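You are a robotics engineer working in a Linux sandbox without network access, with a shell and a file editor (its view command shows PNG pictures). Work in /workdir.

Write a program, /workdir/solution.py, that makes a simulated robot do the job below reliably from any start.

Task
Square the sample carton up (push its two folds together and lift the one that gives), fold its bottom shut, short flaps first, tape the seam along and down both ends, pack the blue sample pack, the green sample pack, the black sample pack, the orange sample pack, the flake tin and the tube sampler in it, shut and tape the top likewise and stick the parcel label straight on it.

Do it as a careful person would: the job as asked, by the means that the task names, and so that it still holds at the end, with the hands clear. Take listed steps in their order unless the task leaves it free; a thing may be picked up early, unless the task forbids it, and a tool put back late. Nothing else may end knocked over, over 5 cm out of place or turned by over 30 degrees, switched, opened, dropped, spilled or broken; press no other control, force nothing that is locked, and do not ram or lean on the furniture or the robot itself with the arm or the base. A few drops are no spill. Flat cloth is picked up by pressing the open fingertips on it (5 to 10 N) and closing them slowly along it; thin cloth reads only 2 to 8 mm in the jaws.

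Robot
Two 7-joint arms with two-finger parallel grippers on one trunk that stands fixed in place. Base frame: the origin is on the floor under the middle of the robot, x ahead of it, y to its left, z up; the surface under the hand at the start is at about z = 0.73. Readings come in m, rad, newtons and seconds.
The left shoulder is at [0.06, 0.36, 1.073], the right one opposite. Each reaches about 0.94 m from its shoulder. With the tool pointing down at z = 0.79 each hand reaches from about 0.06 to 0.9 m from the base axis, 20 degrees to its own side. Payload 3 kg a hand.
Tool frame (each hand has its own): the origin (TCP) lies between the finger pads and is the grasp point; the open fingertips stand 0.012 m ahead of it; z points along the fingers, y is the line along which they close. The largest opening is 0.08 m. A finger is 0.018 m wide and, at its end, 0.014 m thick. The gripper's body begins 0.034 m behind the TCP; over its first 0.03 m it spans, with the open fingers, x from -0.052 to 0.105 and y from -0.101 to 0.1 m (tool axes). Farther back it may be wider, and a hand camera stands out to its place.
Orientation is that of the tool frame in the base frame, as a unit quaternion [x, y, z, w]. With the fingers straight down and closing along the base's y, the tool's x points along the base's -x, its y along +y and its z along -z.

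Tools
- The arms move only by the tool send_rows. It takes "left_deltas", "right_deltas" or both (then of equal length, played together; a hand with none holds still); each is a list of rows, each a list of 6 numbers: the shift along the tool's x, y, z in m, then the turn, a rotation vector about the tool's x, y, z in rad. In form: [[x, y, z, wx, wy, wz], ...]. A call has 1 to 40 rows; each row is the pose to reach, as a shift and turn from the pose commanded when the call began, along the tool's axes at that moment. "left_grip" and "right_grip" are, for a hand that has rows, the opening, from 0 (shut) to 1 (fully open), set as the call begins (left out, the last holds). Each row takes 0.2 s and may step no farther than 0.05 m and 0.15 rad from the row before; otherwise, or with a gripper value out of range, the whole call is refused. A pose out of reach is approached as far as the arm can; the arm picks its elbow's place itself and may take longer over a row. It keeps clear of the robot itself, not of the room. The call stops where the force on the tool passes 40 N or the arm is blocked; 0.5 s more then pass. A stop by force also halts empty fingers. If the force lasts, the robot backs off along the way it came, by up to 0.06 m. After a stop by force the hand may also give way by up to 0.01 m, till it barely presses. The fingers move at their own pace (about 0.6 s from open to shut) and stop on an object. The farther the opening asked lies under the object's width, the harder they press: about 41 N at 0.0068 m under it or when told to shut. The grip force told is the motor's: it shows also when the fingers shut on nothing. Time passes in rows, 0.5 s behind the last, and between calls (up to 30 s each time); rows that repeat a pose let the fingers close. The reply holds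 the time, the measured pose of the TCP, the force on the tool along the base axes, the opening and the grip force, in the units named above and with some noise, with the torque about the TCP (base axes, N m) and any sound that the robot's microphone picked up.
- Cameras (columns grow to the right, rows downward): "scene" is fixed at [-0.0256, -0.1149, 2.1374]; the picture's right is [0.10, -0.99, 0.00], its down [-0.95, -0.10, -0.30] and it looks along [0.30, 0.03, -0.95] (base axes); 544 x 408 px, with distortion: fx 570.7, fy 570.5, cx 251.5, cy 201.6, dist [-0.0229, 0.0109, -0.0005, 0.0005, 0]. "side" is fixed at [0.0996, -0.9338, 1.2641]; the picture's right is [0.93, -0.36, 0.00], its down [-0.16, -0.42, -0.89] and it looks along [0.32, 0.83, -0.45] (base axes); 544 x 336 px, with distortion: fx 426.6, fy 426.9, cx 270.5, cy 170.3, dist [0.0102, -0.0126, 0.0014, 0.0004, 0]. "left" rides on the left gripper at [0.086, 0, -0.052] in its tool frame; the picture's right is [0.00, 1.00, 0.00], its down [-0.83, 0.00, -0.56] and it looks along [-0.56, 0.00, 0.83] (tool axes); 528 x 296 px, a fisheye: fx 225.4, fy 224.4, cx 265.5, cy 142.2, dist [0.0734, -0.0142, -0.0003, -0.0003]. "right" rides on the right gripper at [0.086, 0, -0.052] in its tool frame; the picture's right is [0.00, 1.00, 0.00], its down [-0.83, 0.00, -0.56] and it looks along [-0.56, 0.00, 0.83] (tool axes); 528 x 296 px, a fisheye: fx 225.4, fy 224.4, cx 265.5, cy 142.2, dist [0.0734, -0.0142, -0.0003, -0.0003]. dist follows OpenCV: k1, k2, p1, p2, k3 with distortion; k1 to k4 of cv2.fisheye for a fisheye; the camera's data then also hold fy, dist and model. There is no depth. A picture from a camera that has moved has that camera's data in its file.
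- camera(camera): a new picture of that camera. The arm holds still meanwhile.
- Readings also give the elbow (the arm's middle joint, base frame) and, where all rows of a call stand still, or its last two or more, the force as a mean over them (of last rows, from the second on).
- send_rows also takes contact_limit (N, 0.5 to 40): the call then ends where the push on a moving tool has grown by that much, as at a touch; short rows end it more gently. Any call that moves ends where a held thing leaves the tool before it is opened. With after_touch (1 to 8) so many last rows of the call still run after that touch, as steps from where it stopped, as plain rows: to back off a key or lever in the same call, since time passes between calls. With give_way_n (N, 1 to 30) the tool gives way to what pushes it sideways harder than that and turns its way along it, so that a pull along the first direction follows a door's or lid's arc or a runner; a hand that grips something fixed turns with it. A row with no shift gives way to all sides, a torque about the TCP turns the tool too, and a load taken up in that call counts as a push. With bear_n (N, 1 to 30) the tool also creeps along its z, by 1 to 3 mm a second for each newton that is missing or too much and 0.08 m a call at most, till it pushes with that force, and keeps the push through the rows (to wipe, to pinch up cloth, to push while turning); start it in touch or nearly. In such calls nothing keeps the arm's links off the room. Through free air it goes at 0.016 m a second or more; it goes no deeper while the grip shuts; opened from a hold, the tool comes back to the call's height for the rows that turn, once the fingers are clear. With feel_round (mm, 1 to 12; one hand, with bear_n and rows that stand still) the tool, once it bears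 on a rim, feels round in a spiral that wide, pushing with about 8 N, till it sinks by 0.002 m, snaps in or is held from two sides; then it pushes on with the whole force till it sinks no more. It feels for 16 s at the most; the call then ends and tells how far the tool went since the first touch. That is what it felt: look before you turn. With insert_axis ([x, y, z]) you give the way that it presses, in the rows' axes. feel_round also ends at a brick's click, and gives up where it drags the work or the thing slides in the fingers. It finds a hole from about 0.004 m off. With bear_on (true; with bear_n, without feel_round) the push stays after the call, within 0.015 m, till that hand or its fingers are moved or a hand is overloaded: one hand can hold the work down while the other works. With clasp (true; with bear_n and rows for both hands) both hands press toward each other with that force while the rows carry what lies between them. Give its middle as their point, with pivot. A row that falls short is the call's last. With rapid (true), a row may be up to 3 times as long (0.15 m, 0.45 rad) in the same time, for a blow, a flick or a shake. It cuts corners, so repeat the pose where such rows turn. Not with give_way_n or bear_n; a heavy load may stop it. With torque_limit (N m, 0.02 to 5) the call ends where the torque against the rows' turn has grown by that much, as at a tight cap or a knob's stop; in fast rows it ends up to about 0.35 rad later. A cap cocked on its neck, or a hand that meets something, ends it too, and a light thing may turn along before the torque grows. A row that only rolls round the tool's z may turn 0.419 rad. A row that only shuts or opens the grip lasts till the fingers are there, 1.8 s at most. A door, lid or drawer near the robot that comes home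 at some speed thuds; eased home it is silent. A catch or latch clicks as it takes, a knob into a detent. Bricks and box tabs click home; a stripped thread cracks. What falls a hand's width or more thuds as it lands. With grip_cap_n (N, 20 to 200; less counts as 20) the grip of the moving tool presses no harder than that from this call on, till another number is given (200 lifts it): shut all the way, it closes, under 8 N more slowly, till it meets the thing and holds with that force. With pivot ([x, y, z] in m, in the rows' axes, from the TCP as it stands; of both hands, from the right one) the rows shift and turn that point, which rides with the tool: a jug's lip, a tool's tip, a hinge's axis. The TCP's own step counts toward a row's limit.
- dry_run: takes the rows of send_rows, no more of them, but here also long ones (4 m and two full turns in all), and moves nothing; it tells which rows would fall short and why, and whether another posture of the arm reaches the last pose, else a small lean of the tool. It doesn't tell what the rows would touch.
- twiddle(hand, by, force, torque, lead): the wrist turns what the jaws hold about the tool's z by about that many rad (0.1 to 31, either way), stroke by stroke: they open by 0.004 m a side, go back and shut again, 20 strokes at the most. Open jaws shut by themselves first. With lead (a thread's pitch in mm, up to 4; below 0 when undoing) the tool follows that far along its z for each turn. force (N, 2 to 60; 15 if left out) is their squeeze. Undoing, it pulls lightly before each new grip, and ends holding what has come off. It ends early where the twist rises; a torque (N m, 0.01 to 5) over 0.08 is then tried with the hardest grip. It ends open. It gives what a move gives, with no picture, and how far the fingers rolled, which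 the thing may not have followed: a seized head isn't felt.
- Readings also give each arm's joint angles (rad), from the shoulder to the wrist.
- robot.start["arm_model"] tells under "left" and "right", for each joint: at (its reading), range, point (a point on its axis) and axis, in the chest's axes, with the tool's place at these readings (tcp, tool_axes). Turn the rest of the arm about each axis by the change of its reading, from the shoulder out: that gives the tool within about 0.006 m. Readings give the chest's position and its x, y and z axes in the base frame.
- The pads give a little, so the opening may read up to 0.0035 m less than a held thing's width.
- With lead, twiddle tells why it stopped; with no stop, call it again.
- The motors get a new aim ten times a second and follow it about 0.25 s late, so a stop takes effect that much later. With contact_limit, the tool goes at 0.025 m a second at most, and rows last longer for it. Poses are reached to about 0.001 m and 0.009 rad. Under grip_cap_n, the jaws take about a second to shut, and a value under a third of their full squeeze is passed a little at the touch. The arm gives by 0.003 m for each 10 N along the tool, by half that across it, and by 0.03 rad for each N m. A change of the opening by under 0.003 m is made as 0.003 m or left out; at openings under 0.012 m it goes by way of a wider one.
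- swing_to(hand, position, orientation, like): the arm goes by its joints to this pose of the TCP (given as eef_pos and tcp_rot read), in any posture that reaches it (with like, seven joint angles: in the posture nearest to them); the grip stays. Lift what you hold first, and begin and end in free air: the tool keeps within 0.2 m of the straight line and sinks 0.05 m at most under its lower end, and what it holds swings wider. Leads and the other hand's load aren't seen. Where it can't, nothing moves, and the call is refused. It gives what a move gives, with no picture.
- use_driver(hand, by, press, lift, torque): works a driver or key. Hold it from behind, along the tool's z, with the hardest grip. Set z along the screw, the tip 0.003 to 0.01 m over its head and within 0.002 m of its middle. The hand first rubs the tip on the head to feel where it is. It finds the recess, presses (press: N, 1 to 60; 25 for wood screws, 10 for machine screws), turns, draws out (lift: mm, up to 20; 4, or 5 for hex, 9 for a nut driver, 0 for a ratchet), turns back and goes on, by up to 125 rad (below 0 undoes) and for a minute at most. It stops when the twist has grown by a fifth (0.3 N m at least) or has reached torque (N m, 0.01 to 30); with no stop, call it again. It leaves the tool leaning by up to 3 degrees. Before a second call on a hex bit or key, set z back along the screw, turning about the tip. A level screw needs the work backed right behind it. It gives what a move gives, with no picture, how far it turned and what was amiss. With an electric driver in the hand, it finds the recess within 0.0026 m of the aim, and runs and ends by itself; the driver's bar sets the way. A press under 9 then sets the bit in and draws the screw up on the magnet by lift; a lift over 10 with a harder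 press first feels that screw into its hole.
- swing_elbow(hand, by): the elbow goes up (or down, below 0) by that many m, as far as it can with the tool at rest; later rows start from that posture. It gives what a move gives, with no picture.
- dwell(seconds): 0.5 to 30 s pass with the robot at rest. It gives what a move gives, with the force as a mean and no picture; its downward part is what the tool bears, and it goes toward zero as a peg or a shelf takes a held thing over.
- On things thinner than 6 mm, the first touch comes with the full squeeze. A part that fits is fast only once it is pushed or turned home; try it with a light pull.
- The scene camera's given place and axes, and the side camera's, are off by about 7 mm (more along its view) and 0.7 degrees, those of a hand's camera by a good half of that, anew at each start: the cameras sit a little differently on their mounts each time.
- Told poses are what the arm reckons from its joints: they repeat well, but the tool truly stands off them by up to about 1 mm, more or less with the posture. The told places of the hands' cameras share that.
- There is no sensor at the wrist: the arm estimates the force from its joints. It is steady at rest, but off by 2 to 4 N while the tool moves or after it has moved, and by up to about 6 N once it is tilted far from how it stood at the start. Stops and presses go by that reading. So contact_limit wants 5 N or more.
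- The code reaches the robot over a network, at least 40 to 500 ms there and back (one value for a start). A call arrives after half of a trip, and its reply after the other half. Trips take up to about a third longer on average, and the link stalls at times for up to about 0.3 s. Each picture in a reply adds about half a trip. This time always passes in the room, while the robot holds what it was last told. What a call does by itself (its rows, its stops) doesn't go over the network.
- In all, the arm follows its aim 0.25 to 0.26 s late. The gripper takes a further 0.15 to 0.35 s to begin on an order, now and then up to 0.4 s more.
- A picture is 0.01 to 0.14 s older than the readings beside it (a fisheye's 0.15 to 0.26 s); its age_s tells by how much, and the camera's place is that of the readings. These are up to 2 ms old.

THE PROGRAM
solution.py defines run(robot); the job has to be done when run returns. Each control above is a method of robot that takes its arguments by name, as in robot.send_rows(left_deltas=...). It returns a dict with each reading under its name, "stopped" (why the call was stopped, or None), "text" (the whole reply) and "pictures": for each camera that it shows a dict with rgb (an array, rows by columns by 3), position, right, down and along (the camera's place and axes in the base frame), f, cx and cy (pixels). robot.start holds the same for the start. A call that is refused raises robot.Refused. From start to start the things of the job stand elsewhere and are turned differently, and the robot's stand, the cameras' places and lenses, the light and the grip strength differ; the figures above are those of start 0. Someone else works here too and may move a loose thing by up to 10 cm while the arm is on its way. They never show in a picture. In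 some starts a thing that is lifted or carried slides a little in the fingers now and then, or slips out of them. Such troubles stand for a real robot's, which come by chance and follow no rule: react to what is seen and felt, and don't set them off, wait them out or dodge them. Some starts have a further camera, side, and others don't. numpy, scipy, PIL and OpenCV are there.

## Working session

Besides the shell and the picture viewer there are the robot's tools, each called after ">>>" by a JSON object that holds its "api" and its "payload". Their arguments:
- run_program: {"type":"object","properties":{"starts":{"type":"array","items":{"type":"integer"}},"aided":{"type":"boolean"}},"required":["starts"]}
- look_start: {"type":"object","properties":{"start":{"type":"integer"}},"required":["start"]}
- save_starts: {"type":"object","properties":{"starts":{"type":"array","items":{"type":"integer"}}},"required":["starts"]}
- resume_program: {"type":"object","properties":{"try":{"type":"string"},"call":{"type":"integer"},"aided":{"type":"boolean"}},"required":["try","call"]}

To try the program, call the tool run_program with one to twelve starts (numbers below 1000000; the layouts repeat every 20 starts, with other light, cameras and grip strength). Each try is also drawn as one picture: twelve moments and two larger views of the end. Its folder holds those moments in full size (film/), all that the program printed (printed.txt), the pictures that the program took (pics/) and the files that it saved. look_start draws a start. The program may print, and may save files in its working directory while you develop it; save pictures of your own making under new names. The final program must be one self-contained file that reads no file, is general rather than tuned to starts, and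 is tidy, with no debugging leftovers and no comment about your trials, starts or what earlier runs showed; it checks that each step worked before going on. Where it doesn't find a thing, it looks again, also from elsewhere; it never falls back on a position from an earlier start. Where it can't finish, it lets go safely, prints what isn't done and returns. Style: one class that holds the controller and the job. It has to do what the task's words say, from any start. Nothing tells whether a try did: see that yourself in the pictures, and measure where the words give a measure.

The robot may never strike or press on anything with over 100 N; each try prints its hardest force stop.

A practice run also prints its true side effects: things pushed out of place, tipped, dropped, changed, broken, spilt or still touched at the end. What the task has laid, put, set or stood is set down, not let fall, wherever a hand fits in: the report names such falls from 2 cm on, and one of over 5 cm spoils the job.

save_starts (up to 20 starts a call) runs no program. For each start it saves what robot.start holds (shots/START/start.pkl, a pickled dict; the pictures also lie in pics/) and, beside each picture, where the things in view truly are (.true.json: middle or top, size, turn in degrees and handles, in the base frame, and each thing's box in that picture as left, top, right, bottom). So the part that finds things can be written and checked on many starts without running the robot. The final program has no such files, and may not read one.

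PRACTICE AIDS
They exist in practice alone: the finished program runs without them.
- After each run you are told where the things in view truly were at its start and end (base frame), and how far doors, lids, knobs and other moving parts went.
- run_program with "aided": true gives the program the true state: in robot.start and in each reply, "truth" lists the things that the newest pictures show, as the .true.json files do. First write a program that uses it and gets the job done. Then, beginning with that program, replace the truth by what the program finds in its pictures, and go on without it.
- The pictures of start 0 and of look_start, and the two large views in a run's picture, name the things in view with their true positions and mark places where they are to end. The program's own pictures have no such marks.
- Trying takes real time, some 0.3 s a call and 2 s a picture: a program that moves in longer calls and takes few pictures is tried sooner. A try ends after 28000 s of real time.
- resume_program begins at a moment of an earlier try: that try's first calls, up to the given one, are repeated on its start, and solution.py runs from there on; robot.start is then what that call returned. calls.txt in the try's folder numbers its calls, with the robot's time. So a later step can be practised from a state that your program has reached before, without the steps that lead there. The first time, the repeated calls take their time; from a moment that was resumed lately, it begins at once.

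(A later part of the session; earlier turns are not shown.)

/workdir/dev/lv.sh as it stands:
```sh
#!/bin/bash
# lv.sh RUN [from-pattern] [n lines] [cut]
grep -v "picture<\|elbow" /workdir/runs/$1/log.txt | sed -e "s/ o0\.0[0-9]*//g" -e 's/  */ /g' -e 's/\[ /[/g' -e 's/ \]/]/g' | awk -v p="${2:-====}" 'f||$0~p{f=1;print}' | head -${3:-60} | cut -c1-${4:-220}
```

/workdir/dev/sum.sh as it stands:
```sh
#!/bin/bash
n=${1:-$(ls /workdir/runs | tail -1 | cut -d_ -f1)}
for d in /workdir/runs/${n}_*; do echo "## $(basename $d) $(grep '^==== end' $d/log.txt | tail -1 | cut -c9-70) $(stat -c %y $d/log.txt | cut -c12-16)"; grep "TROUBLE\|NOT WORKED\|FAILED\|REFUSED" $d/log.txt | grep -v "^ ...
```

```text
truly, at the start (base frame, m): sample carton middle [0.494, 0.11, 0.732], turned -89.0 degrees; sample pack middle [0.361, 0.308, 0.752], turned -2.0 degrees; sample carton inside top [0.449, 0.109, 0.813], turned -89.0 degrees; sample pack middle [0.449, 0.305, 0.752], turned -2.0 degrees; sample pack middle [0.537, 0.303, 0.752], turned -2.0 degrees; sample pack middle [0.625, 0.3, 0.752], turned -2.0 degrees; flake tin middle [0.417, 0.428, 0.753], turned -92.0 degrees; tube sampler middle [0.567, 0.424, 0.757], turned -92.0 degrees; parcel label middle [0.498, -0.411, 0.805], turned -91.0 degrees; sample carton back wall middle [0.495, -0.05, 0.741], turned to 178.0 degrees (shut 90.0, open 0.0); sample carton back top flap middle [0.587, -0.049, 0.741], turned to 0.0 degrees (shut 90.0, open 0.0); sample carton back bottom flap middle [0.404, -0.051, 0.741], turned to 0.0 degrees (shut 90.0, open 0.0); sample board middle [0.495, 0.356, 0.735], turned -92.0 degrees; sample carton front top flap middle [0.585, 0.111, 0.732], turned to 0.0 degrees (shut 90.0, open 0.0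); sample carton left wall middle [0.493, 0.145, 0.738], turned to 2.0 degrees (shut 90.0, open 0.0); red tape gun middle [0.504, -0.238, 0.759], turned -4.0 degrees
truly, at the end (base frame, m): sample carton middle [0.553, 0.1, 0.861], turned 172.0 degrees; sample pack middle [0.361, 0.308, 0.752], turned -2.0 degrees; sample carton inside top [0.542, 0.018, 0.906], turned 172.0 degrees; sample pack middle [0.449, 0.305, 0.752], turned -2.0 degrees; sample pack middle [0.537, 0.303, 0.752], turned -2.0 degrees; sample pack middle [0.625, 0.3, 0.752], turned -2.0 degrees; flake tin middle [0.417, 0.428, 0.753], turned -92.0 degrees; tube sampler middle [0.567, 0.424, 0.757], turned -92.0 degrees; parcel label middle [0.498, -0.411, 0.805], turned -91.0 degrees; sample carton right bottom flap middle [0.466, 0.029, 0.908], turned to 90.0 degrees (shut 90.0, open 0.0); sample carton right wall middle [0.426, 0.034, 0.861], turned to 89.9 degrees (shut 90.0, open 0.0); red tape gun middle [0.715, 0.011, 1.047], turned 72.0 degrees; sample carton back bottom flap middle [0.536, -0.022, 0.912], turned to 90.3 degrees (shut 90.0, open 0.0); sample carton front bottom flap middle [0.547, 0.059, 0.912], turned to 90.3 degrees (shut 90.0, open 0.0); sample carton back wall middle [0.531, -0.063, 0.861], turned to 90.1 degrees (shut 90.0, open 0.0); sample carton left bottom flap middle [0.617, 0.008, 0.908], turned to 90.0 degrees (shut 90.0, open 0.0)
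truly, parts that move: sample carton back wall turns from 90 (shut) to 0 (open) degrees: 178 at the start, 45 to 178 on the way, 90.1 at the end; sample carton back top flap turns from 90 (shut) to 0 (open) degrees: 0 at the start, -0.1 to 1.3 on the way, 1.3 at the end; sample carton back bottom flap turns from 90 (shut) to 0 (open) degrees: 0 at the start, -102.5 to 90.3 on the way, 90.3 at the end; sample carton front top flap turns from 90 (shut) to 0 (open) degrees: 0 at the start, 0 to 1.3 on the way, 1.2 at the end; sample carton left wall turns from 90 (shut) to 0 (open) degrees: 2 at the start, 2 to 135 on the way, 89.9 at the end; sample carton left bottom flap turns from 90 (shut) to 0 (open) degrees: 0 at the start, 0 to 132.7 on the way, 90 at the end; sample carton left top flap turns from 90 (shut) to 0 (open) degrees: 0 at the start, 0 to 0 on the way, -0 at the end; sample carton front bottom flap turns from 90 (shut) to 0 (open) degrees: 0 at the start, -105.3 to 90.3 on the way, 90.3 at the end
Trouble in taping the bottom: the tape did not take at the far end
Trouble in taping the bottom: the tape did not take at the far end
Trouble in taping the bottom: the tape did not take at the far end
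Trouble in taping the bottom: the tape did not take at the far end
CRASH SystemExit('too many troubles') [('attempt', 1805), ('attempt', 1773), ('back_off', 1809)]
FAILED 6 taping the bottom call 265

start 17: the program ran to its end; ended at 667 s after 322 calls; force stops 3, the hardest at 40 N; side effects: none; picture: runs/078_start17/film.png
truly, at the start (base frame, m): sample carton middle [0.611, 0.047, 0.732], turned -71.0 degrees; sample pack middle [0.509, 0.255, 0.752], turned 2.0 degrees; sample carton inside top [0.569, 0.032, 0.813], turned -71.0 degrees; sample pack middle [0.597, 0.258, 0.752], turned 2.0 degrees; sample pack middle [0.684, 0.262, 0.752], turned 2.0 degrees; sample pack middle [0.772, 0.266, 0.752], turned 2.0 degrees; flake tin middle [0.556, 0.379, 0.753], turned -88.0 degrees; tube sampler middle [0.705, 0.385, 0.757], turned -88.0 degrees; parcel label middle [0.68, -0.464, 0.805], turned -91.0 degrees; sample carton back bottom flap middle [0.577, -0.134, 0.741], turned to 0.0 degrees (shut 90.0, open 0.0); sample carton back wall middle [0.663, -0.105, 0.741], turned to 178.0 degrees (shut 90.0, open 0.0); sample board middle [0.638, 0.312, 0.735], turned -88.0 degrees; sample carton front bottom flap middle [0.525, 0.017, 0.732], turned to 0.0 degrees (shut 90.0, open 0.0); sample carton back top flap middle [0.749, -0.075, 0.741], turned to 0.0 degrees (shut 90.0, open 0.0); sample carton left bottom flap middle [0.517, 0.051, 0.738], turned to 0.0 degrees (shut 90.0, open 0.0); red tape gun middle [0.698, -0.286, 0.759], turned 0.0 degrees
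truly, at the end (base frame, m): sample carton middle [0.578, 0.008, 0.782], turned -10.0 degrees; sample pack middle [0.511, 0.284, 0.752], turned 3.0 degrees; sample carton inside top [0.563, -0.073, 0.738], turned -10.0 degrees; sample pack middle [0.596, 0.259, 0.752], turned 3.0 degrees; sample pack middle [0.682, 0.258, 0.752], turned 5.0 degrees; sample pack middle [0.772, 0.266, 0.752], turned 2.0 degrees; flake tin middle [0.556, 0.379, 0.753], turned -88.0 degrees; tube sampler middle [0.705, 0.385, 0.757], turned -88.0 degrees; parcel label middle [0.68, -0.464, 0.805], turned -91.0 degrees; sample board middle [0.638, 0.312, 0.735], turned -88.0 degrees; sample carton front top flap middle [0.584, 0.042, 0.854], turned to -58.8 degrees (shut 90.0, open 0.0); sample carton left top flap middle [0.416, -0.047, 0.853], turned to -53.5 degrees (shut 90.0, open 0.0); sample carton left wall middle [0.449, -0.052, 0.782], turned to 89.8 degrees (shut 90.0, open 0.0); sample carton front bottom flap middle [0.571, -0.032, 0.732], turned to 90.1 degrees (shut 90.0, open 0.0); sample carton left bottom flap middle [0.489, -0.059, 0.736], turned to 89.8 degrees (shut 90.0, open 0.0); sample carton back top flap middle [0.543, -0.188, 0.854], turned to -59.4 degrees (shut 90.0, open 0.0)
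truly, parts that move: sample carton back bottom flap turns from 90 (shut) to 0 (open) degrees: 0 at the start, -103.3 to 90.3 on the way, 90 at the end; sample carton back wall turns from 90 (shut) to 0 (open) degrees: 178 at the start, 45 to 178 on the way, 90.2 at the end; sample carton front bottom flap turns from 90 (shut) to 0 (open) degrees: 0 at the start, -103.8 to 90.3 on the way, 90.1 at the end; sample carton back top flap turns from 90 (shut) to 0 (open) degrees: 0 at the start, -102.7 to 1.1 on the way, -59.4 at the end; sample carton left bottom flap turns from 90 (shut) to 0 (open) degrees: 0 at the start, -1.9 to 135 on the way, 89.8 at the end; sample carton left wall turns from 90 (shut) to 0 (open) degrees: 2 at the start, 2 to 135 on the way, 89.8 at the end; sample carton left top flap turns from 90 (shut) to 0 (open) degrees: 0 at the start, -99.7 to 1.1 on the way, -53.5 at the end; sample carton front top flap turns from 90 (shut) to 0 (open) degrees: 0 at the start, -101.8 to 0.8 on the way, -58.8 at the end
Trouble in squaring the carton up: stopped in row 34 (right hand): the force on the tool passed its limit at 40 N (the readings are from after the stop); the commanded pose is now the measured one
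Trouble in squaring the carton up: stopped in row 24 (right hand): the force on the tool passed its limit at 40 N (the readings are from after the stop); the commanded pose is now the measured one
Trouble in squaring the carton up: stopped in row 2 (right hand): the force on the tool passed its limit at 40 N (the readings are from after the stop); the commanded pose is now the measured one
Trouble in packing the blue sample pack: stopped in row 7 (left hand): the held thing left the tool; the commanded pose is now the measured one
CRASH SystemExit('too many troubles') [('attempt', 1805), ('attempt', 1773), ('back_off', 1809)]
FAILED 10 packing the blue sample pack call 322

start 18: the program ran to its end; ended at 783 s after 320 calls; force stops 3, the hardest at 56 N; side effects: none; picture: runs/078_start18/film.png
truly, at the start (base frame, m): sample carton middle [0.58, 0.1, 0.732], turned -90.0 degrees; sample pack middle [0.466, 0.293, 0.752], turned 5.0 degrees; sample carton inside top [0.535, 0.1, 0.813], turned -90.0 degrees; sample pack middle [0.553, 0.3, 0.752], turned 5.0 degrees; sample pack middle [0.641, 0.307, 0.752], turned 5.0 degrees; sample pack middle [0.729, 0.314, 0.752], turned 5.0 degrees; flake tin middle [0.508, 0.418, 0.753], turned -85.0 degrees; tube sampler middle [0.657, 0.43, 0.757], turned -85.0 degrees; parcel label middle [0.61, -0.413, 0.805], turned -85.0 degrees; sample carton back wall middle [0.58, -0.06, 0.741], turned to 178.0 degrees (shut 90.0, open 0.0); sample board middle [0.593, 0.355, 0.735], turned -85.0 degrees; sample carton back top flap middle [0.671, -0.06, 0.741], turned to 0.0 degrees (shut 90.0, open 0.0); sample carton right wall middle [0.58, -0.095, 0.735], turned to 2.0 degrees (shut 90.0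, open 0.0); red tape gun middle [0.6, -0.252, 0.759], turned 3.0 degrees; sample carton back bottom flap middle [0.489, -0.06, 0.741], turned to 0.0 degrees (shut 90.0, open 0.0); sample carton right bottom flap middle [0.493, -0.095, 0.735], turned to -0.0 degrees (shut 90.0, open 0.0)
truly, at the end (base frame, m): sample carton middle [0.631, 0.058, 0.861], turned 170.0 degrees; sample pack middle [0.466, 0.293, 0.752], turned 5.0 degrees; sample carton inside top [0.617, -0.023, 0.906], turned 170.0 degrees; sample pack middle [0.553, 0.3, 0.752], turned 5.0 degrees; sample pack middle [0.641, 0.307, 0.752], turned 5.0 degrees; sample pack middle [0.729, 0.314, 0.752], turned 5.0 degrees; flake tin middle [0.508, 0.418, 0.753], turned -85.0 degrees; tube sampler middle [0.657, 0.43, 0.757], turned -85.0 degrees; parcel label middle [0.61, -0.413, 0.805], turned -85.0 degrees; sample carton back bottom flap middle [0.61, -0.063, 0.912], turned to 89.9 degrees (shut 90.0, open 0.0); sample carton front bottom flap middle [0.624, 0.018, 0.912], turned to 90.2 degrees (shut 90.0, open 0.0); sample carton right bottom flap middle [0.542, -0.01, 0.908], turned to 89.9 degrees (shut 90.0, open 0.0); sample carton back wall middle [0.603, -0.103, 0.861], turned to 90.2 degrees (shut 90.0, open 0.0); sample carton left bottom flap middle [0.692, -0.036, 0.908], turned to 89.9 degrees (shut 90.0, open 0.0); sample carton right wall middle [0.502, -0.003, 0.861], turned to 89.8 degrees (shut 90.0, open 0.0); sample carton left wall middle [0.732, -0.043, 0.861], turned to 89.8 degrees (shut 90.0, open 0.0)
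truly, parts that move: sample carton back wall turns from 90 (shut) to 0 (open) degrees: 178 at the start, 45 to 178 on the way, 90.2 at the end; sample carton back top flap turns from 90 (shut) to 0 (open) degrees: 0 at the start, 0 to 1.1 on the way, 0.5 at the end; sample carton right wall turns from 90 (shut) to 0 (open) degrees: 2 at the start, 2 to 135 on the way, 89.8 at the end; sample carton back bottom flap turns from 90 (shut) to 0 (open) degrees: 0 at the start, -103.5 to 90.3 on the way, 89.9 at the end; sample carton right bottom flap turns from 90 (shut) to 0 (open) degrees: -0 at the start, -0 to 133.2 on the way, 89.9 at the end; sample carton left bottom flap turns from 90 (shut) to 0 (open) degrees: 0 at the start, 0 to 132.9 on the way, 89.9 at the end; sample carton left wall turns from 90 (shut) to 0 (open) degrees: 2 at the start, 2 to 135 on the way, 89.8 at the end; sample carton front bottom flap turns from 90 (shut) to 0 (open) degrees: 0 at the start, -103 to 90.3 on the way, 90.2 at the end
Trouble in turning the carton over: stopped in row 7 (right hand): the force on the tool passed its limit at 56 N (the readings are from after the stop); the commanded pose is now the measured one
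Trouble in turning the carton over: stopped in row 7 (right hand): the force on the tool passed its limit at 53 N (the readings are from after the stop); the commanded pose is now the measured one
Trouble in turning the carton over: stopped in row 7 (right hand): the force on the tool passed its limit at 50 N (the readings are from after the stop); the commanded pose is now the measured one
CRASH SystemExit('too many misses') [('attempt', 1805), ('attempt', 1778), ('checked', 1803)]
FAILED 7 turning the carton over call 320

start 1: the program ran to its end; ended at 489 s after 227 calls; force stops 0; side effects: wj carton back bottom is still touched; wj carton front bottom is still touched; wj gun is still touched; picture: runs/078_start1/film.png
truly, at the start (base frame, m): sample carton middle [0.449, 0.003, 0.732], turned -93.0 degrees; sample pack middle [0.306, 0.204, 0.752], turned 0.0 degrees; sample carton inside top [0.405, 0.005, 0.813], turned -93.0 degrees; sample pack middle [0.394, 0.203, 0.752], turned 0.0 degrees; sample pack middle [0.482, 0.203, 0.752], turned 0.0 degrees; sample pack middle [0.57, 0.203, 0.752], turned 0.0 degrees; flake tin middle [0.358, 0.326, 0.753], turned -90.0 degrees; tube sampler middle [0.508, 0.325, 0.757], turned -90.0 degrees; parcel label middle [0.39, -0.509, 0.805], turned -98.0 degrees; muslin middle [0.613, 0.49, 0.752], its own corners [[0.62, 0.526, 0.731], [0.713, 0.522, 0.75], [0.549, 0.49, 0.772], [0.479, 0.506, 0.735]], 20% lying open; sample carton back wall middle [0.441, -0.157, 0.741], turned to 178.0 degrees (shut 90.0, open 0.0); sample carton back top flap middle [0.532, -0.162, 0.741], turned to 0.0 degrees (shut 90.0, open 0.0); sample carton left wall middle [0.451, 0.038, 0.738], turned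 to 2.0 degrees (shut 90.0, open 0.0); sample carton front top flap middle [0.54, -0.002, 0.732], turned to 0.0 degrees (shut 90.0, open 0.0); sample carton left top flap middle [0.538, 0.033, 0.738], turned to 0.0 degrees (shut 90.0, open 0.0); sample carton back bottom flap middle [0.35, -0.153, 0.741], turned to 0.0 degrees (shut 90.0, open 0.0)
truly, at the end (base frame, m): sample carton middle [0.341, 0.042, 0.861], turned -135.0 degrees; sample pack middle [0.306, 0.204, 0.752], turned 0.0 degrees; sample carton inside top [0.399, -0.016, 0.906], turned -135.0 degrees; sample pack middle [0.394, 0.204, 0.752], turned 0.0 degrees; sample pack middle [0.482, 0.203, 0.752], turned 0.0 degrees; sample pack middle [0.57, 0.203, 0.752], turned 0.0 degrees; flake tin middle [0.358, 0.326, 0.753], turned -90.0 degrees; tube sampler middle [0.508, 0.325, 0.757], turned -90.0 degrees; parcel label middle [0.39, -0.509, 0.805], turned -98.0 degrees; sample carton right bottom flap middle [0.345, -0.07, 0.908], turned to 90.0 degrees (shut 90.0, open 0.0); red tape gun middle [0.527, 0.11, 1.05], turned 103.0 degrees; sample carton right wall middle [0.317, -0.099, 0.861], turned to 89.9 degrees (shut 90.0, open 0.0); sample carton back bottom flap middle [0.428, -0.045, 0.912], turned to 90.3 degrees (shut 90.0, open 0.0); sample carton front bottom flap middle [0.37, 0.013, 0.912], turned to 90.3 degrees (shut 90.0, open 0.0); sample carton back wall middle [0.457, -0.074, 0.861], turned to 90.1 degrees (shut 90.0, open 0.0); sample carton left bottom flap middle [0.453, 0.038, 0.908], turned to 90.0 degrees (shut 90.0, open 0.0)
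truly, parts that move: sample carton back wall turns from 90 (shut) to 0 (open) degrees: 178 at the start, 45 to 178 on the way, 90.1 at the end; sample carton back top flap turns from 90 (shut) to 0 (open) degrees: 0 at the start, 0 to 0.9 on the way, 0.9 at the end; sample carton left wall turns from 90 (shut) to 0 (open) degrees: 2 at the start, 2 to 135 on the way, 89.8 at the end; sample carton front top flap turns from 90 (shut) to 0 (open) degrees: 0 at the start, -0.1 to 0.8 on the way, 0.7 at the end; sample carton left top flap turns from 90 (shut) to 0 (open) degrees: 0 at the start, 0 to 0 on the way, -0 at the end; sample carton back bottom flap turns from 90 (shut) to 0 (open) degrees: 0 at the start, -104.7 to 90.3 on the way, 90.3 at the end; sample carton left bottom flap turns from 90 (shut) to 0 (open) degrees: 0 at the start, 0 to 134.2 on the way, 90 at the end; sample carton right wall turns from 90 (shut) to 0 (open) degrees: 2 at the start, 2 to 135 on the way, 89.9 at the end
Trouble in standing it up: the carton has been moved
Trouble in taping the bottom: the tape did not take at the far end
Trouble in taping the bottom: the tape did not take at the far end
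Trouble in taping the bottom: the tape did not take at the far end
CRASH SystemExit('too many troubles') [('attempt', 1805), ('attempt', 1773), ('back_off', 1809)]
FAILED 6 taping the bottom call 227
```

```bash
cd /workdir; dev/sum.sh 078; cut -c1-250 /tmp/sweep.txt | grep -v "^  [0-9]*: \(swing .; \)*\(swing .\|place[^;]*\)\(; place[^;]*\|; swing .\)*$"
```

```text
## 078_start0  1 squaring the carton up False call 82 cpu 30.493 05:30
TROUBLE squaring the carton up stopped in row 6 (right hand): the force on the tool passed its limit at 40 N
NOT WORKED squaring the carton up
TROUBLE squaring the carton up stopped in row 10 (left hand): the force on the tool passed its limit at 40 N
NOT WORKED squaring the carton up
TROUBLE squaring the carton up it is out of reach
NOT WORKED squaring the carton up
TROUBLE squaring the carton up it is out of reach
## 078_start1  6 taping the bottom False call 227 cpu 15.895 05:41
TROUBLE standing it up the carton has been moved
NOT WORKED standing it up
TROUBLE taping the bottom the tape did not take at the far end
NOT WORKED taping the bottom
TROUBLE taping the bottom the tape did not take at the far end
NOT WORKED taping the bottom
TROUBLE taping the bottom the tape did not take at the far end
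## 078_start10  19 pressing the label down straight True call 592 cpu 0.596 06:09
TROUBLE taping the bottom stopped in row 7 (right hand): the held thing left the tool
TROUBLE taping the top stopped in row 11 (right hand): the force on the tool passed its limit at 40 N
NOT WORKED taping the top
NOT WORKED taping the top
## 078_start11  6 taping the bottom False call 141 cpu 9.615 05:33
TROUBLE taping the bottom stopped in row 8 (right hand): the force on the tool passed its limit at 59 N
NOT WORKED taping the bottom
TROUBLE taping the bottom stopped in row 7 (right hand): the force on the tool passed its limit at 40 N
NOT WORKED taping the bottom
TROUBLE taping the bottom stopped in row 6 (right hand): the force on the tool passed its limit at 40 N
NOT WORKED taping the bottom
TROUBLE taping the bottom stopped in row 6 (right hand): the force on the tool passed its limit at 40 N
## 078_start12  6 taping the bottom False call 342 cpu 15.729 05:55
NOT WORKED taping the bottom
NOT WORKED taping the bottom
NOT WORKED taping the bottom
NOT WORKED taping the bottom
## 078_start13  6 taping the bottom False call 273 cpu 28.042 05:44
TROUBLE squaring the carton up stopped in row 34 (right hand): the force on the tool passed its limit at 40 N
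NOT WORKED squaring the carton up
TROUBLE taping the bottom the tape did not take at the far end
NOT WORKED taping the bottom
TROUBLE taping the bottom the tape did not take at the far end
NOT WORKED taping the bottom
TROUBLE taping the bottom the tape did not take at the far end
## 078_start15  6 taping the bottom False call 265 cpu 20.191 05:45
TROUBLE taping the bottom the tape did not take at the far end
NOT WORKED taping the bottom
TROUBLE taping the bottom the tape did not take at the far end
NOT WORKED taping the bottom
TROUBLE taping the bottom the tape did not take at the far end
NOT WORKED taping the bottom
TROUBLE taping the bottom the tape did not take at the far end
## 078_start17  10 packing the blue sample pack False call 322 cpu 1.964 05:47
TROUBLE squaring the carton up stopped in row 34 (right hand): the force on the tool passed its limit at 40 N
NOT WORKED squaring the carton up
TROUBLE squaring the carton up stopped in row 24 (right hand): the force on the tool passed its limit at 40 N
NOT WORKED squaring the carton up
TROUBLE squaring the carton up stopped in row 2 (right hand): the force on the tool passed its limit at 40 N
NOT WORKED squaring the carton up
TROUBLE packing the blue sample pack stopped in row 7 (left hand): the held thing left the tool
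## 078_start18  7 turning the carton over False call 320 cpu 83.288 05:51
NOT WORKED taping the bottom
TROUBLE turning the carton over stopped in row 7 (right hand): the force on the tool passed its limit at 56 N
NOT WORKED turning the carton over
TROUBLE turning the carton over stopped in row 7 (right hand): the force on the tool passed its limit at 53 N
NOT WORKED turning the carton over
TROUBLE turning the carton over stopped in row 7 (right hand): the force on the tool passed its limit at 50 N
NOT WORKED turning the carton over
## 078_start3  7 turning the carton over False call 326 cpu 126.266 05:52
TROUBLE turning the carton over stopped in row 5 (right hand): the arm was blocked
NOT WORKED turning the carton over
TROUBLE turning the carton over stopped in row 6 (right hand): the arm was blocked
NOT WORKED turning the carton over
TROUBLE turning the carton over stopped in row 7 (right hand): the arm was blocked
NOT WORKED turning the carton over
TROUBLE turning the carton over stopped in row 7 (right hand): the arm was blocked
## 078_start4  7 turning the carton over False call 343 cpu 121.936 05:53
TROUBLE turning the carton over stopped in row 5 (right hand): the arm was blocked
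NOT WORKED turning the carton over
TROUBLE turning the carton over the carton has been moved
NOT WORKED turning the carton over
TROUBLE turning the carton over the carton has been moved
NOT WORKED turning the carton over
TROUBLE turning the carton over the carton has been moved
## 078_start9  11 packing the green sample pack False call 414 cpu 8.858 05:52
TROUBLE taping the bottom the tape did not take at the far end
NOT WORKED taping the bottom
TROUBLE packing the green sample pack the green sample pack could not be taken
NOT WORKED packing the green sample pack
TROUBLE packing the green sample pack the green sample pack could not be taken
NOT WORKED packing the green sample pack
NOT WORKED packing the green sample pack
## 1 FAILED 17 cpu 187 slides 6
  16: place [  0.433  -0.125 -10.   ] 0.52; place-slide; swing r; swing l; arms -11 a1-a2 rise<swing<approach
  17: place [ 0.358 -0.05  50.   ] 0.52; place-slide; TROUBLE it is out of reach
## 7 ok cpu 208 slides 5
  16: place [ 0.442  0.063 20.   ] 0.50; place-slide; swing l; swing r; arms -8 a1-a1 fold_top
## 17 FAILED 17 cpu 192 slides 5
  17: place [ 0.563 -0.024 20.   ] 0.62; place-slide; TROUBLE it is out of reach
## 3 ok cpu 68 slides 5
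  17: place [ 0.479 -0.05  30.   ] 0.62; place-slide; arms 1 h0-g2 glide<approach<begin
  18: HELD swing r
## 4 ok cpu 88 slides 5
  1: arms -2 a1-h16 square_up
## 6 ok cpu 55 slides 3
  18: HELD swing r
## 9 ok cpu 189 slides 6
  14: swing l; HELD swing l
  15: swing l; HELD swing l
## 10 ok cpu 67 slides 6
  18: HELD swing r
## 12 ok cpu 97 slides 5
  18: HELD swing r
## 13 ok cpu 41 slides 4
  16: swing l; swing r; arms 1 a1-a1 fold_top
  18: HELD swing r
## 14 ok cpu 167 slides 6
  1: rank 0.09 begin<drag<make_room
  7: LOW place [  0.409  -0.039 -10.   ] 0.30; place-slide; place [  0.409  -0.039 -10.   ] 0.43
  16: place [0.434 0.061 0.   ] 0.56; place-slide; arms 0 a1-a1 fold_top
## 15 ok cpu 47 slides 4
  18: HELD swing r
## 16 ok cpu 37 slides 2
  16: arms -3 a1-a1 fold_top
  18: HELD swing r
## 18 ok cpu 57 slides 4
  16: place [  0.518  -0.03  -10.   ] 0.62; place-slide; arms -4 a1-a1 fold_top
## 19 ok cpu 52 slides 5
## 5 ok cpu 83 slides 4
  1: swing l; swing r; arms -2 h16-a2 swing<approach<begin
  6: place [ 0.403 -0.1   40.   ] 0.60; place-slide; rank 0.21 free_gun<take_gun<tape_seam
  18: HELD swing r
## 8 ok cpu 77 slides 4
  6: place [ 0.457 -0.039 40.   ] 0.62; place-slide; joint 0 r4 close_on_gun<take_gun<tape_seam
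  17: place [ 0.407 -0.089 40.   ] 0.62; place-slide; joint 0 r4 close_on_gun<take_gun<tape_seam
## 11 ok cpu 226 slides 7
## 0 ok cpu 195 slides 6
  6: place [ 0.434 -0.066 40.   ] 0.62; place-slide; rank 0.24 free_gun<take_gun<tape_seam; joint 0 r4 close_on_gun<take_gun<tape_seam
  7: LOW place [ 0.409 -0.091 50.   ] 0.32; place-slide; place [ 0.409 -0.091 50.   ] 0.45; swing l; swing r
  17: place [ 0.384 -0.091 50.   ] 0.58; place-slide; swing l; swing r; joint 0 r4 close_on_gun<take_gun<tape_seam
## 2 ok cpu 75 slides 4
  4: arms 2 h16-a2 glide<approach<begin
  6: place [ 0.369 -0.055 50.   ] 0.62; place-slide; rank 0.20 free_gun<take_gun<tape_seam; arms -2 h13-g0 stand_back<tape_seam
  18: HELD swing r
Trouble in taping the top: it is out of reach
Trouble in taping the top: it is out of reach
```

```bash
cd /workdir; dev/lv.sh 078_start13 "==== 6" 62 200
```

```text
==== 6 taping the bottom
places 369 [0.4971 0.0554 30.] 0.62
rank ((slice(4, 8, 2), 0, [(0.1033, 0.11, 10), (0.1033, -0.02, 10), (0.0903, -0.02, 10)], [(0.1033, -0.02, 10), (0.1033, 0.11, 10)]), 0) [0.9346 0.9059 -1.5627 -1.5659]
#116 257s glide<approach<begin l p[0.4349 0.153 1.0334] F[-1.2 1.2 1.1] r p[0.5081 -0.0429 1.0328] F[-0.7 -1.2 -0.7] 
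 T bT=1 fT=1
carton [0.4722 0.0542 20.1817 89.3307 46.3525 85.7349 48.8723 84.9305 0.1815] 0.756
#119 260s work<slide_for<tape_seam l p[0.4351 0.1535 0.9038] F[-0.6 1.3 1.3] r p[0.5073 -0.0442 0.9037] F[-2.5 0.1 -1.4] 
#120 261s work<slide_for<tape_seam l p[0.4386 0.1419 0.9028] F[-3. 5.5 1.4] r p[0.504 -0.034 0.9034] F[1.5 -5.5 0.] 
#121 262s work<slide_for<tape_seam 
#122 264s work<slide_for<tape_seam l p[0.45 0.136 0.9022] F[-1.4 4.1 0.9] r p[0.544 -0.0261 0.903] F[1.6 -4.3 -2.1] 
 T c=[0.437,0.115,0.861],-150.0,90 in=[0.477,0.044,0.906]
#123 266s work<slide_for<tape_seam l p[0.4438 0.1472 1.0337] F[-0.3 1.1 1.1] r p[0.5495 -0.036 1.0336] F[-0.8 -1.2 -0.1] 
rank (120,) [1. 1. 1. -1.4969]
#124 269s glide<approach<begin l p[0.4341 0.166 1.1158] F[-0.9 2. -1.] r p[0.4334 -0.0542 1.1156] F[-1. 0.9 -1.3] 
carton [0.4749 0.0435 29.7807 89.393 45.3634 85.7349 48.024 84.9305 0.1815] 0.824
carton [0.4747 0.0435 29.7255 89.2872 45.3655 85.7349 47.9894 84.9305 0.1815] 0.831
places 369 [0.4749 0.0435 29.7807] 0.705
#127 272s glide<park<approach l p[0.42 0.5002 1.0999] F[-0.3 0.1 1.5] 
#128 275s glide<approach<see_gun r p[0.4298 -0.2842 0.887] F[-1.7 -1.1 -0.6] 
gun [0.5187 -0.2539 0.9497] 0.777 0.974
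rank ((np.float64(0.0), np.float64(0.03), 0),) [0.432 0.4625 0.4935 0.4409]
rank (0,) [0.4731 0.328]
#130 276s glide<approach<begin r p[0.4331 -0.2811 0.8754] F[-1.6 -0.6 -2.3] 
#131 279s close_on_gun<free_gun<take_gun r p[0.4327 -0.2822 0.7763] F[-1. -1.1 -1.2] 
#132 281s squeeze<close_on_gun<free_gun r p[0.4327 -0.2823 0.7763] F[-0.9 -1.6 -1.3] 
#133 283s free_gun<take_gun<tape_seam r p[0.4326 -0.2517 0.7764] F[-1.5 -2.5 -1.9] 
#134 286s squeeze<free_gun<take_gun r p[0.4326 -0.2517 0.7764] F[-0.9 -1.7 -2.] 
#135 287s free_gun<take_gun<tape_seam r p[0.4326 -0.252 0.8258] F[-1. -0.2 0.] 
#136 288s glide<approach<see_gun r p[0.4326 -0.2511 0.8866] F[-1.9 -0.5 -0.3] 
gun [0.5164 -0.2233 0.8388] 0.791 0.987
#138 291s close_on_gun<take_gun<tape_seam r p[0.4295 -0.2511 0.7575] F[0. -0.2 -1.5] 
#139 293s squeeze<close_on_gun<take_gun r p[0.4294 -0.2512 0.7576] F[-0.1 -1.3 -0.9] 
#140 295s take_gun<tape_seam r p[0.4295 -0.2511 0.807] F[-2. -1.3 -5.4] 
#141 298s take_gun<tape_seam r p[0.4308 -0.2514 1.1072] F[-0.5 0.5 -5.2] 
rank (120,) [1. 1. 1. 1.]
#142 300s glide<approach<begin l p[0.411 0.1521 1.1146] F[0.2 1.8 0.9] 
 T gun=[0.479,-0.234,1.088],1.0,23,inhand[0.0378-0.0001-0.0158]
carton [0.4768 0.0433 29.2304 90.8497 45.4321 85.7349 49.9447 84.9305 0.1815] 0.923
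#144 303s glide<park<approach l p[0.4198 0.5012 1.1009] F[0.4 0.8 0.4] 
#145 307s glide<approach<tape_seam r p[0.6231 0.126 1.2022] F[0.3 -0.3 -3.6] 
rank (180, 12, 1) [1. 0.9445 1. 0.3764]
rank (180, 12, 1) [1. 1. 1.]
#146 310s glide<approach<begin l p[0.4092 0.0045 1.0217] F[-0.4 1.2 0.4] 
 T gun=[0.632,0.152,1.155],108.0,112,inhand[0.0375-0.0004-0.0164]
carton [0.4764 0.0432 29.2203 89.6531 45.3716 85.7349 44.8231 84.9305 0.1815] 0.553
carton [0.4747 0.0438 29.5066 88.8725 44.1549 85.7349 46.0529 85.0359 0.1815] 0.618
#148 312s hold_shut<tape_seam l p[0.4088 0.0054 0.9812] F[0.7 1.3 -0.2] 
#149 313s hold_shut<tape_seam l p[0.4091 0.0052 0.9749] F[0.7 0.7 1.3] 
 T bB=47 fB=48 c=[0.437,0.116,0.861],-151.0,90 in=[0.477,0.045,0.906]
#150 315s hold_shut<tape_seam l p[0.4084 0.0059 0.9681] F[1.6 1.5 1.8] 
 T bB=55 fB=55 lB=88 rB=88
#151 316s hold_shut<tape_seam l p[0.4087 0.0053 0.96] F[-0.1 0.7 3.1] 
 T bB=62 fB=63
#152 317s hold_shut<tape_seam l p[0.4088 0.0053 0.9518] F[-0.9 0.8 5.1] 
 T bB=70 fB=70 in=[0.476,0.045,0.906]
#153 319s hold_shut<tape_seam l p[0.4089 0.0055 0.943] F[0.1 1.7 6.2] 
 T bB=77 fB=78 lB=89 rB=89 c=[0.436,0.116,0.861],-151.0,90
#154 320s hold_shut<tape_seam l p[0.4091 0.0052 0.9333] F[0.1 1.3 7.3] 
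 T bB=85 fB=86
#155 323s bear<hold_shut<tape_seam l p[0.4098 0.0034 0.9272] F[1.5 2.6 21.4] 
 T bB=90 fB=90 lB=90 rB=90 c=[0.437,0.115,0.861],-151.0,90 in=[0.477,0.043,0.906]
 T gun=[0.632,0.152,1.155],108.0,112,inhand[0.0374-0.0001-0.0174]
```

```bash
cd /workdir; dev/lv.sh 078_start13 "^seam" 16 260; echo; dev/lv.sh 078_start3 "^seam" 26 220;  for s in 1 3 4 9 10 12 13 15 17 18; do echo $s $(grep -h "^roller" runs/078_start$s/log.txt | tr '\n' ' ') $(grep -o "inhand.*" runs/078_start$s/log.txt | head -1); done
```

```text
seam [0.4763 0.0402 26.7306 90.8497 90. 90. 90. 90. 0.1815] -0.002 0.007 -0.378
seam [0.4753 0.0422 29.0497 90.8497 90. 90. 90. 90. 0.1815]
#157 326s feel_roller<tape_seam l p[0.4099 0.0032 0.9272] F[1.6 1.8 21.1] r p[0.5779 0.0503 1.1389] F[0.4 -0.4 -3.7] 
#158 330s feel_roller<tape_seam l p[0.4099 0.0032 0.9272] F[1.8 1.9 21.] r p[0.5775 0.0506 1.1127] F[-0.1 1.7 -1.1] stopped in row 17 (right hand): the force on the tool changed by as much as was asked; the commanded pose now lies on the row's line, as far alo
roller -0.007
#159 332s roll<feel_roller<tape_seam l p[0.4099 0.0031 0.9272] F[1.7 1.3 21.2] r p[0.6288 0.1296 1.1247] F[-1.3 -2. -4.3] 
#160 333s roll<tape_seam l p[0.4098 0.0032 0.9272] F[1.5 1.6 21.2] r p[0.6302 0.1294 1.0364] F[0.2 -0.2 -4.] 
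#161 335s roll<tape_seam l p[0.4098 0.0031 0.9272] F[1.5 1.6 21.] r p[0.6113 0.1181 1.0377] F[2.8 2.4 -4.5] 
#162 338s roll<tape_seam l p[0.4093 0.0033 0.9272] F[1.2 0. 21.8] r p[0.6075 0.1169 1.0917] F[2.1 2.1 -5.4] 
 T c=[0.437,0.115,0.862],-151.0,90
TROUBLE taping the bottom the tape did not take at the far end
#163 340s back_off<back_off l p[0.4051 0.0027 0.999] F[-0.2 1.8 0.4] r p[0.6177 0.0997 1.1523] F[0. 1.7 -4.] 
 T bB=48 fB=48 lB=87 rB=87 c=[0.43,0.115,0.861],-149.0,90 in=[0.472,0.045,0.906]
#164 341s glide<rise<park l p[0.4051 0.003 1.0722] F[0.4 1.2 0.3] 
#165 344s glide<park<back_off l p[0.4203 0.5004 1.1006] F[-0.7 0. 0.6] 
#166 348s glide<approach<put_gun_back r p[0.4398 -0.2519 1.1112] F[-1.7 0.7 -5.9] 

seam [0.5041 -0.0288 26.5099 91.168 90. 90. 90. 90. 0.1815] -0.002 0.007 -0.313
seam [0.5031 -0.0268 29.1018 91.168 90. 90. 90. 90. 0.1815]
#134 295s feel_roller<tape_seam l p[0.4377 -0.0666 0.9269] F[-1.5 0. 21.] r p[0.6047 -0.0177 1.1387] F[0.8 1.5 -5.2] 
#135 298s feel_roller<tape_seam l p[0.4377 -0.0666 0.9269] F[-1.5 0.2 22.7] r p[0.6047 -0.0173 1.1229] F[0.6 1.3 -2.8] stopped in row 11 (right hand): the force on the tool changed by as much as was asked; the commanded 
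roller 0.003
#136 300s roll<feel_roller<tape_seam l p[0.4377 -0.0667 0.9269] F[-1.9 -0.3 22.9] r p[0.6563 0.06 1.1355] F[0.6 1.6 -6.5] 
#137 302s roll<tape_seam l p[0.4377 -0.0667 0.9269] F[-1.3 -0.5 22.6] r p[0.658 0.0608 1.0466] F[1.7 2.3 -6.4] 
#138 304s roll<tape_seam l p[0.4377 -0.0668 0.9269] F[-2.2 0. 23.5] r p[0.638 0.0501 1.0486] F[5.5 5.8 -5.9] 
#139 306s roll<tape_seam l p[0.4376 -0.0668 0.9269] F[-2.1 -0.2 22.8] r p[0.6345 0.0481 1.1026] F[4.9 3.8 -6.] heard: rip, rip
#140 310s roll<tape_seam l p[0.4377 -0.0668 0.9269] F[-1.7 -0.3 23.] r p[0.6072 0.0332 1.1204] F[2.6 3.1 -2.1] heard: rip
#141 313s roll<tape_seam l p[0.4376 -0.0667 0.9269] F[-1.8 -0.2 23.1] r p[0.5415 -0.0032 1.1199] F[2.3 2.4 1.9] heard: rip, rip
#142 316s stand_back<tape_seam l p[0.4372 0.1348 1.0685] F[-1.4 -0.7 -1.5] 
 T c=[0.462,0.044,0.861],-151.0,90 in=[0.502,-0.027,0.906]
#143 318s glide<park<stand_back l p[0.4195 0.5005 1.0939] F[-0.8 -0.2 -0.7] 
#144 327s roll<tape_seam r p[0.3396 -0.1162 1.082] F[1.7 1.7 0.7] heard: rip, rip, rip, rip, rip
#145 329s roll<tape_seam r p[0.314 -0.1311 1.076] F[2.4 1.8 0.5] heard: rip
rank (90, 25, 1) [0.769 0.8585 0.8585 0.3]
rank (90, 25, 1) [0.769 1. 1.]
#146 332s glide<approach<begin l p[0.5449 0.0427 1.019] F[-1.5 0.9 -0.9] 
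#147 334s hold_shut<tape_seam l p[0.5455 0.0428 0.9629] F[-1.8 1.1 -0.2] 
#148 335s hold_shut<tape_seam l p[0.5457 0.043 0.931] F[-1.2 0.8 -1.3] 
#149 338s bear<hold_shut<tape_seam l p[0.5462 0.0419 0.9282] F[-3.4 0.8 21.9] 
 T c=[0.463,0.043,0.861],-151.0,90 in=[0.503,-0.028,0.906]
#150 341s roll<tape_seam l p[0.5462 0.042 0.9282] F[-3.5 1.4 22.] r p[0.2802 -0.1492 1.0674] F[0.5 1.1 -6.2] heard: rip
#151 344s roll<tape_seam l p[0.5463 0.0419 0.9282] F[-3.7 1.1 22.5] r p[0.2636 -0.1584 1.0431] F[0.9 1.2 -6.3] 
#152 346s roll<tape_seam l p[0.5463 0.042 0.9282] F[-2.9 0.9 21.8] r p[0.2712 -0.1538 1.0465] F[-3.5 -0.1 -6.1] heard: rip
1 roller 0.001 roller -0.001 roller -0.0 inhand[0.04310.0004-0.0024]
3 roller 0.003 inhand[0.04130.0001-0.0029]
4 roller -0.006 inhand[0.05150.0002-0.0012]
9 roller -0.002 roller -0.003 inhand[0.0451-0.0003-0.0022]
10 roller 0.001 roller 0.0 roller -0.0 inhand[0.0422-0.0007-0.0013]
12 roller -0.0 roller -0.0 roller -0.001 roller -0.001 inhand[0.04330.0011-0.003]
13 roller -0.007 roller -0.006 roller -0.006 inhand[0.0378-0.0001-0.0158]
15 roller -0.006 roller -0.005 roller -0.005 roller -0.006 inhand[0.04-0.0002-0.0163]
17 roller 0.0 inhand[0.0436-0.0007-0.0025]
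18 roller 0.002 roller 0.002 inhand[0.042-0.-0.0008]
```

```bash
cd /workdir; for s in 1 4 9 12 13 15 18; do echo "== $s"; grep -o "gun=.*inhand.*\]" runs/078_start$s/log.txt | cut -c1-90 | tr '\n' ' '; echo; done; grep -n "def take_gun" -A32 dev/src_076/p4b_tape.py; grep -n "^DISC" dev/src_076/p0_head.py
```

```text
== 1
gun=[0.468,-0.324,1.108],4.0,1,inhand[0.04310.0004-0.0024] gun=[0.536,0.154,1.155],57.0,91,inhand[0.0433-0.-0.0027] gun=[0.536,0.154,1.155],57.0,91,inhand[0.04330.0001-0.003] gun=[0.47,-0.324,1.108],4.0,1,inhand[0.0452-0.0006-0.0026] gun=[0.535,0.134,1.157],56.0,91,inhand[0.04450.-0.0018] gun=[0.535,0.134,1.157],56.0,91,inhand[0.0444-0.-0.0021] gun=[0.475,-0.326,1.108],5.0,1,inhand[0.0440.0003-0.0024] gun=[0.53,0.125,1.157],61.0,91,inhand[0.0435-0.0003-0.0026] gun=[0.53,0.125,1.157],61.0,91,inhand[0.0433-0.0003-0.0029] 
== 4
gun=[0.439,-0.32,1.108],2.0,0,inhand[0.05150.0002-0.0012] gun=[0.595,0.086,1.162],45.0,90,inhand[0.04970.001-0.002] gun=[0.595,0.086,1.162],44.0,90,inhand[0.04970.0003-0.0015] 
== 9
gun=[0.673,-0.271,1.108],-6.0,0,inhand[0.0451-0.0003-0.0022] gun=[0.788,0.029,1.157],15.0,90,inhand[0.04520.0004-0.0021] gun=[0.788,0.029,1.157],15.0,90,inhand[0.04490.0002-0.0022] gun=[0.677,-0.27,1.109],-5.0,1,inhand[0.0457-0.0006-0.0014] gun=[0.788,0.026,1.158],13.0,90,inhand[0.0462-0.-0.0023] gun=[0.787,0.026,1.158],13.0,90,inhand[0.04580.0006-0.0022] 
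== 12
gun=[0.473,-0.29,1.108],-5.0,1,inhand[0.04330.0011-0.003] gun=[0.641,0.086,1.155],44.0,91,inhand[0.04420.0002-0.0035] gun=[0.64,0.087,1.155],44.0,91,inhand[0.04420.0004-0.0041] gun=[0.475,-0.286,1.108],-4.0,1,inhand[0.04340.0001-0.0013] gun=[0.638,0.09,1.153],42.0,91,inhand[0.0440.0008-0.0039] gun=[0.638,0.09,1.153],42.0,91,inhand[0.0441-0.0002-0.0034] gun=[0.474,-0.284,1.109],-3.0,0,inhand[0.04470.0007-0.0021] gun=[0.638,0.086,1.157],38.0,91,inhand[0.04480.-0.0038] gun=[0.638,0.086,1.157],38.0,91,inhand[0.04450.0003-0.0039] gun=[0.474,-0.281,1.108],-3.0,1,inhand[0.04460.0004-0.0023] gun=[0.638,0.088,1.158],41.0,91,inhand[0.04440.0008-0.0027] gun=[0.638,0.088,1.158],41.0,91,inhand[0.04520.0003-0.0029] 
== 13
gun=[0.479,-0.234,1.088],1.0,23,inhand[0.0378-0.0001-0.0158] gun=[0.632,0.152,1.155],108.0,112,inhand[0.0375-0.0004-0.0164] gun=[0.632,0.152,1.155],108.0,112,inhand[0.0374-0.0001-0.0174] gun=[0.49,-0.23,1.091],1.0,20,inhand[0.0399-0.0009-0.0159] gun=[0.716,0.086,1.157],97.0,110,inhand[0.03960.0003-0.0166] gun=[0.716,0.086,1.157],96.0,110,inhand[0.0394-0.0002-0.0161] gun=[0.504,-0.227,1.09],1.0,20,inhand[0.0403-0.0014-0.0156] gun=[0.741,0.116,1.154],96.0,110,inhand[0.040.0002-0.0161] gun=[0.74,0.116,1.155],96.0,110,inhand[0.03970.0003-0.0171] 
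== 15
gun=[0.502,-0.229,1.091],-4.0,20,inhand[0.04-0.0002-0.0163] gun=[0.652,0.156,1.157],107.0,110,inhand[0.03990.0003-0.0159] gun=[0.652,0.156,1.157],107.0,110,inhand[0.0397-0.0003-0.0157] gun=[0.513,-0.229,1.091],-4.0,20,inhand[0.0399-0.0004-0.016] gun=[0.737,0.0,1.156],66.0,110,inhand[0.0391-0.0008-0.016] gun=[0.736,0.001,1.157],66.0,110,inhand[0.0398-0.0001-0.0163] gun=[0.522,-0.229,1.092],-4.0,19,inhand[0.0407-0.0002-0.0151] gun=[0.732,0.008,1.158],67.0,109,inhand[0.04070.0002-0.0158] gun=[0.732,0.008,1.159],67.0,109,inhand[0.0403-0.0003-0.0157] gun=[0.531,-0.23,1.092],-4.0,19,inhand[0.0409-0.0005-0.0153] gun=[0.727,0.011,1.16],67.0,109,inhand[0.04010.-0.0164] gun=[0.727,0.011,1.161],67.0,109,inhand[0.0408-0.0004-0.0164] 
== 18
gun=[0.598,-0.231,1.108],3.0,0,inhand[0.042-0.-0.0008] gun=[0.782,0.083,1.154],42.0,93,inhand[0.0415-0.-0.0031] gun=[0.782,0.083,1.154],41.0,93,inhand[0.0411-0.0005-0.0037] gun=[0.6,-0.23,1.109],3.0,0,inhand[0.04220.0006-0.0018] gun=[0.785,0.079,1.151],7.0,90,inhand[0.04060.0003-0.002] gun=[0.785,0.08,1.151],7.0,90,inhand[0.04170.-0.0014] 
3:    def take_gun(self):
4-        """Look at the tape gun from over its handle, take it and lift it."""
5-        for _ in range(4):
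6-            grip = gun_grip(self.places['gun'])
7-            self.approach({'right': [shifted(grip, Z * 0.13), shifted(grip, Z * 0.05)]}, 0.048)
8-            place = self.find_gun([self.picture('right')], self.places['gun'], 0.13)
9-            if place is None:
10-                place = self.find_gun(self.look({'right': grip[0]}, (180, 150, 210), 0, 0.45), self.places['gun'], 0.35)
11-            if place is None:
12-                continue
13-            self.places['gun'] = place
14-            self.mark_things()
15-            if np.linalg.norm(gun_grip(place)[0] - grip[0]) > 0.015:
16-                continue
17-            grip = gun_grip(place)
18-            self.move({'right': [shifted(grip, Z * 0.04), grip]}, step=0.015, rest=2)
19-            if abs(self.squeeze('right', 0) - 0.022) < 0.004:
20-                self.places.setdefault('gun home', place)
21-                self.held['right'], self.seat = 'gun', SEAT
22-                del self.things['gun']
23-                self.shift('right', Z * 0.05, step=0.01)
24-                self.shift('right', Z * 0.3, step=0.03)
25-                return
26-            self.squeeze('right', 0.048)
27-            self.shift('right', Z * 0.1)
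28-        raise RuntimeError('the tape gun could not be taken')
29-
30-    def put_gun_back(self):
31-        grip = gun_grip(self.places['gun home'], self.seat)
32-        self.approach({'right': [shifted(grip, Z * 0.35), shifted(grip, Z * 0.1)]})
33-        self.move({'right': [shifted(grip, Z * 0.05), shifted(grip, Z * 0.03)]}, step=0.03, rest=2)
34-        self.move({'right': [shifted(grip, -Z * 0.002)]}, step=0.0016, contact_limit=6)
35-        self.release('right', 0.048)
26:DISC, ROLLER, GRIP = np.array([[0.1305, 0.026, 0], [0.234, -0.033, 0], [0.044, 0, -0.002]])
```

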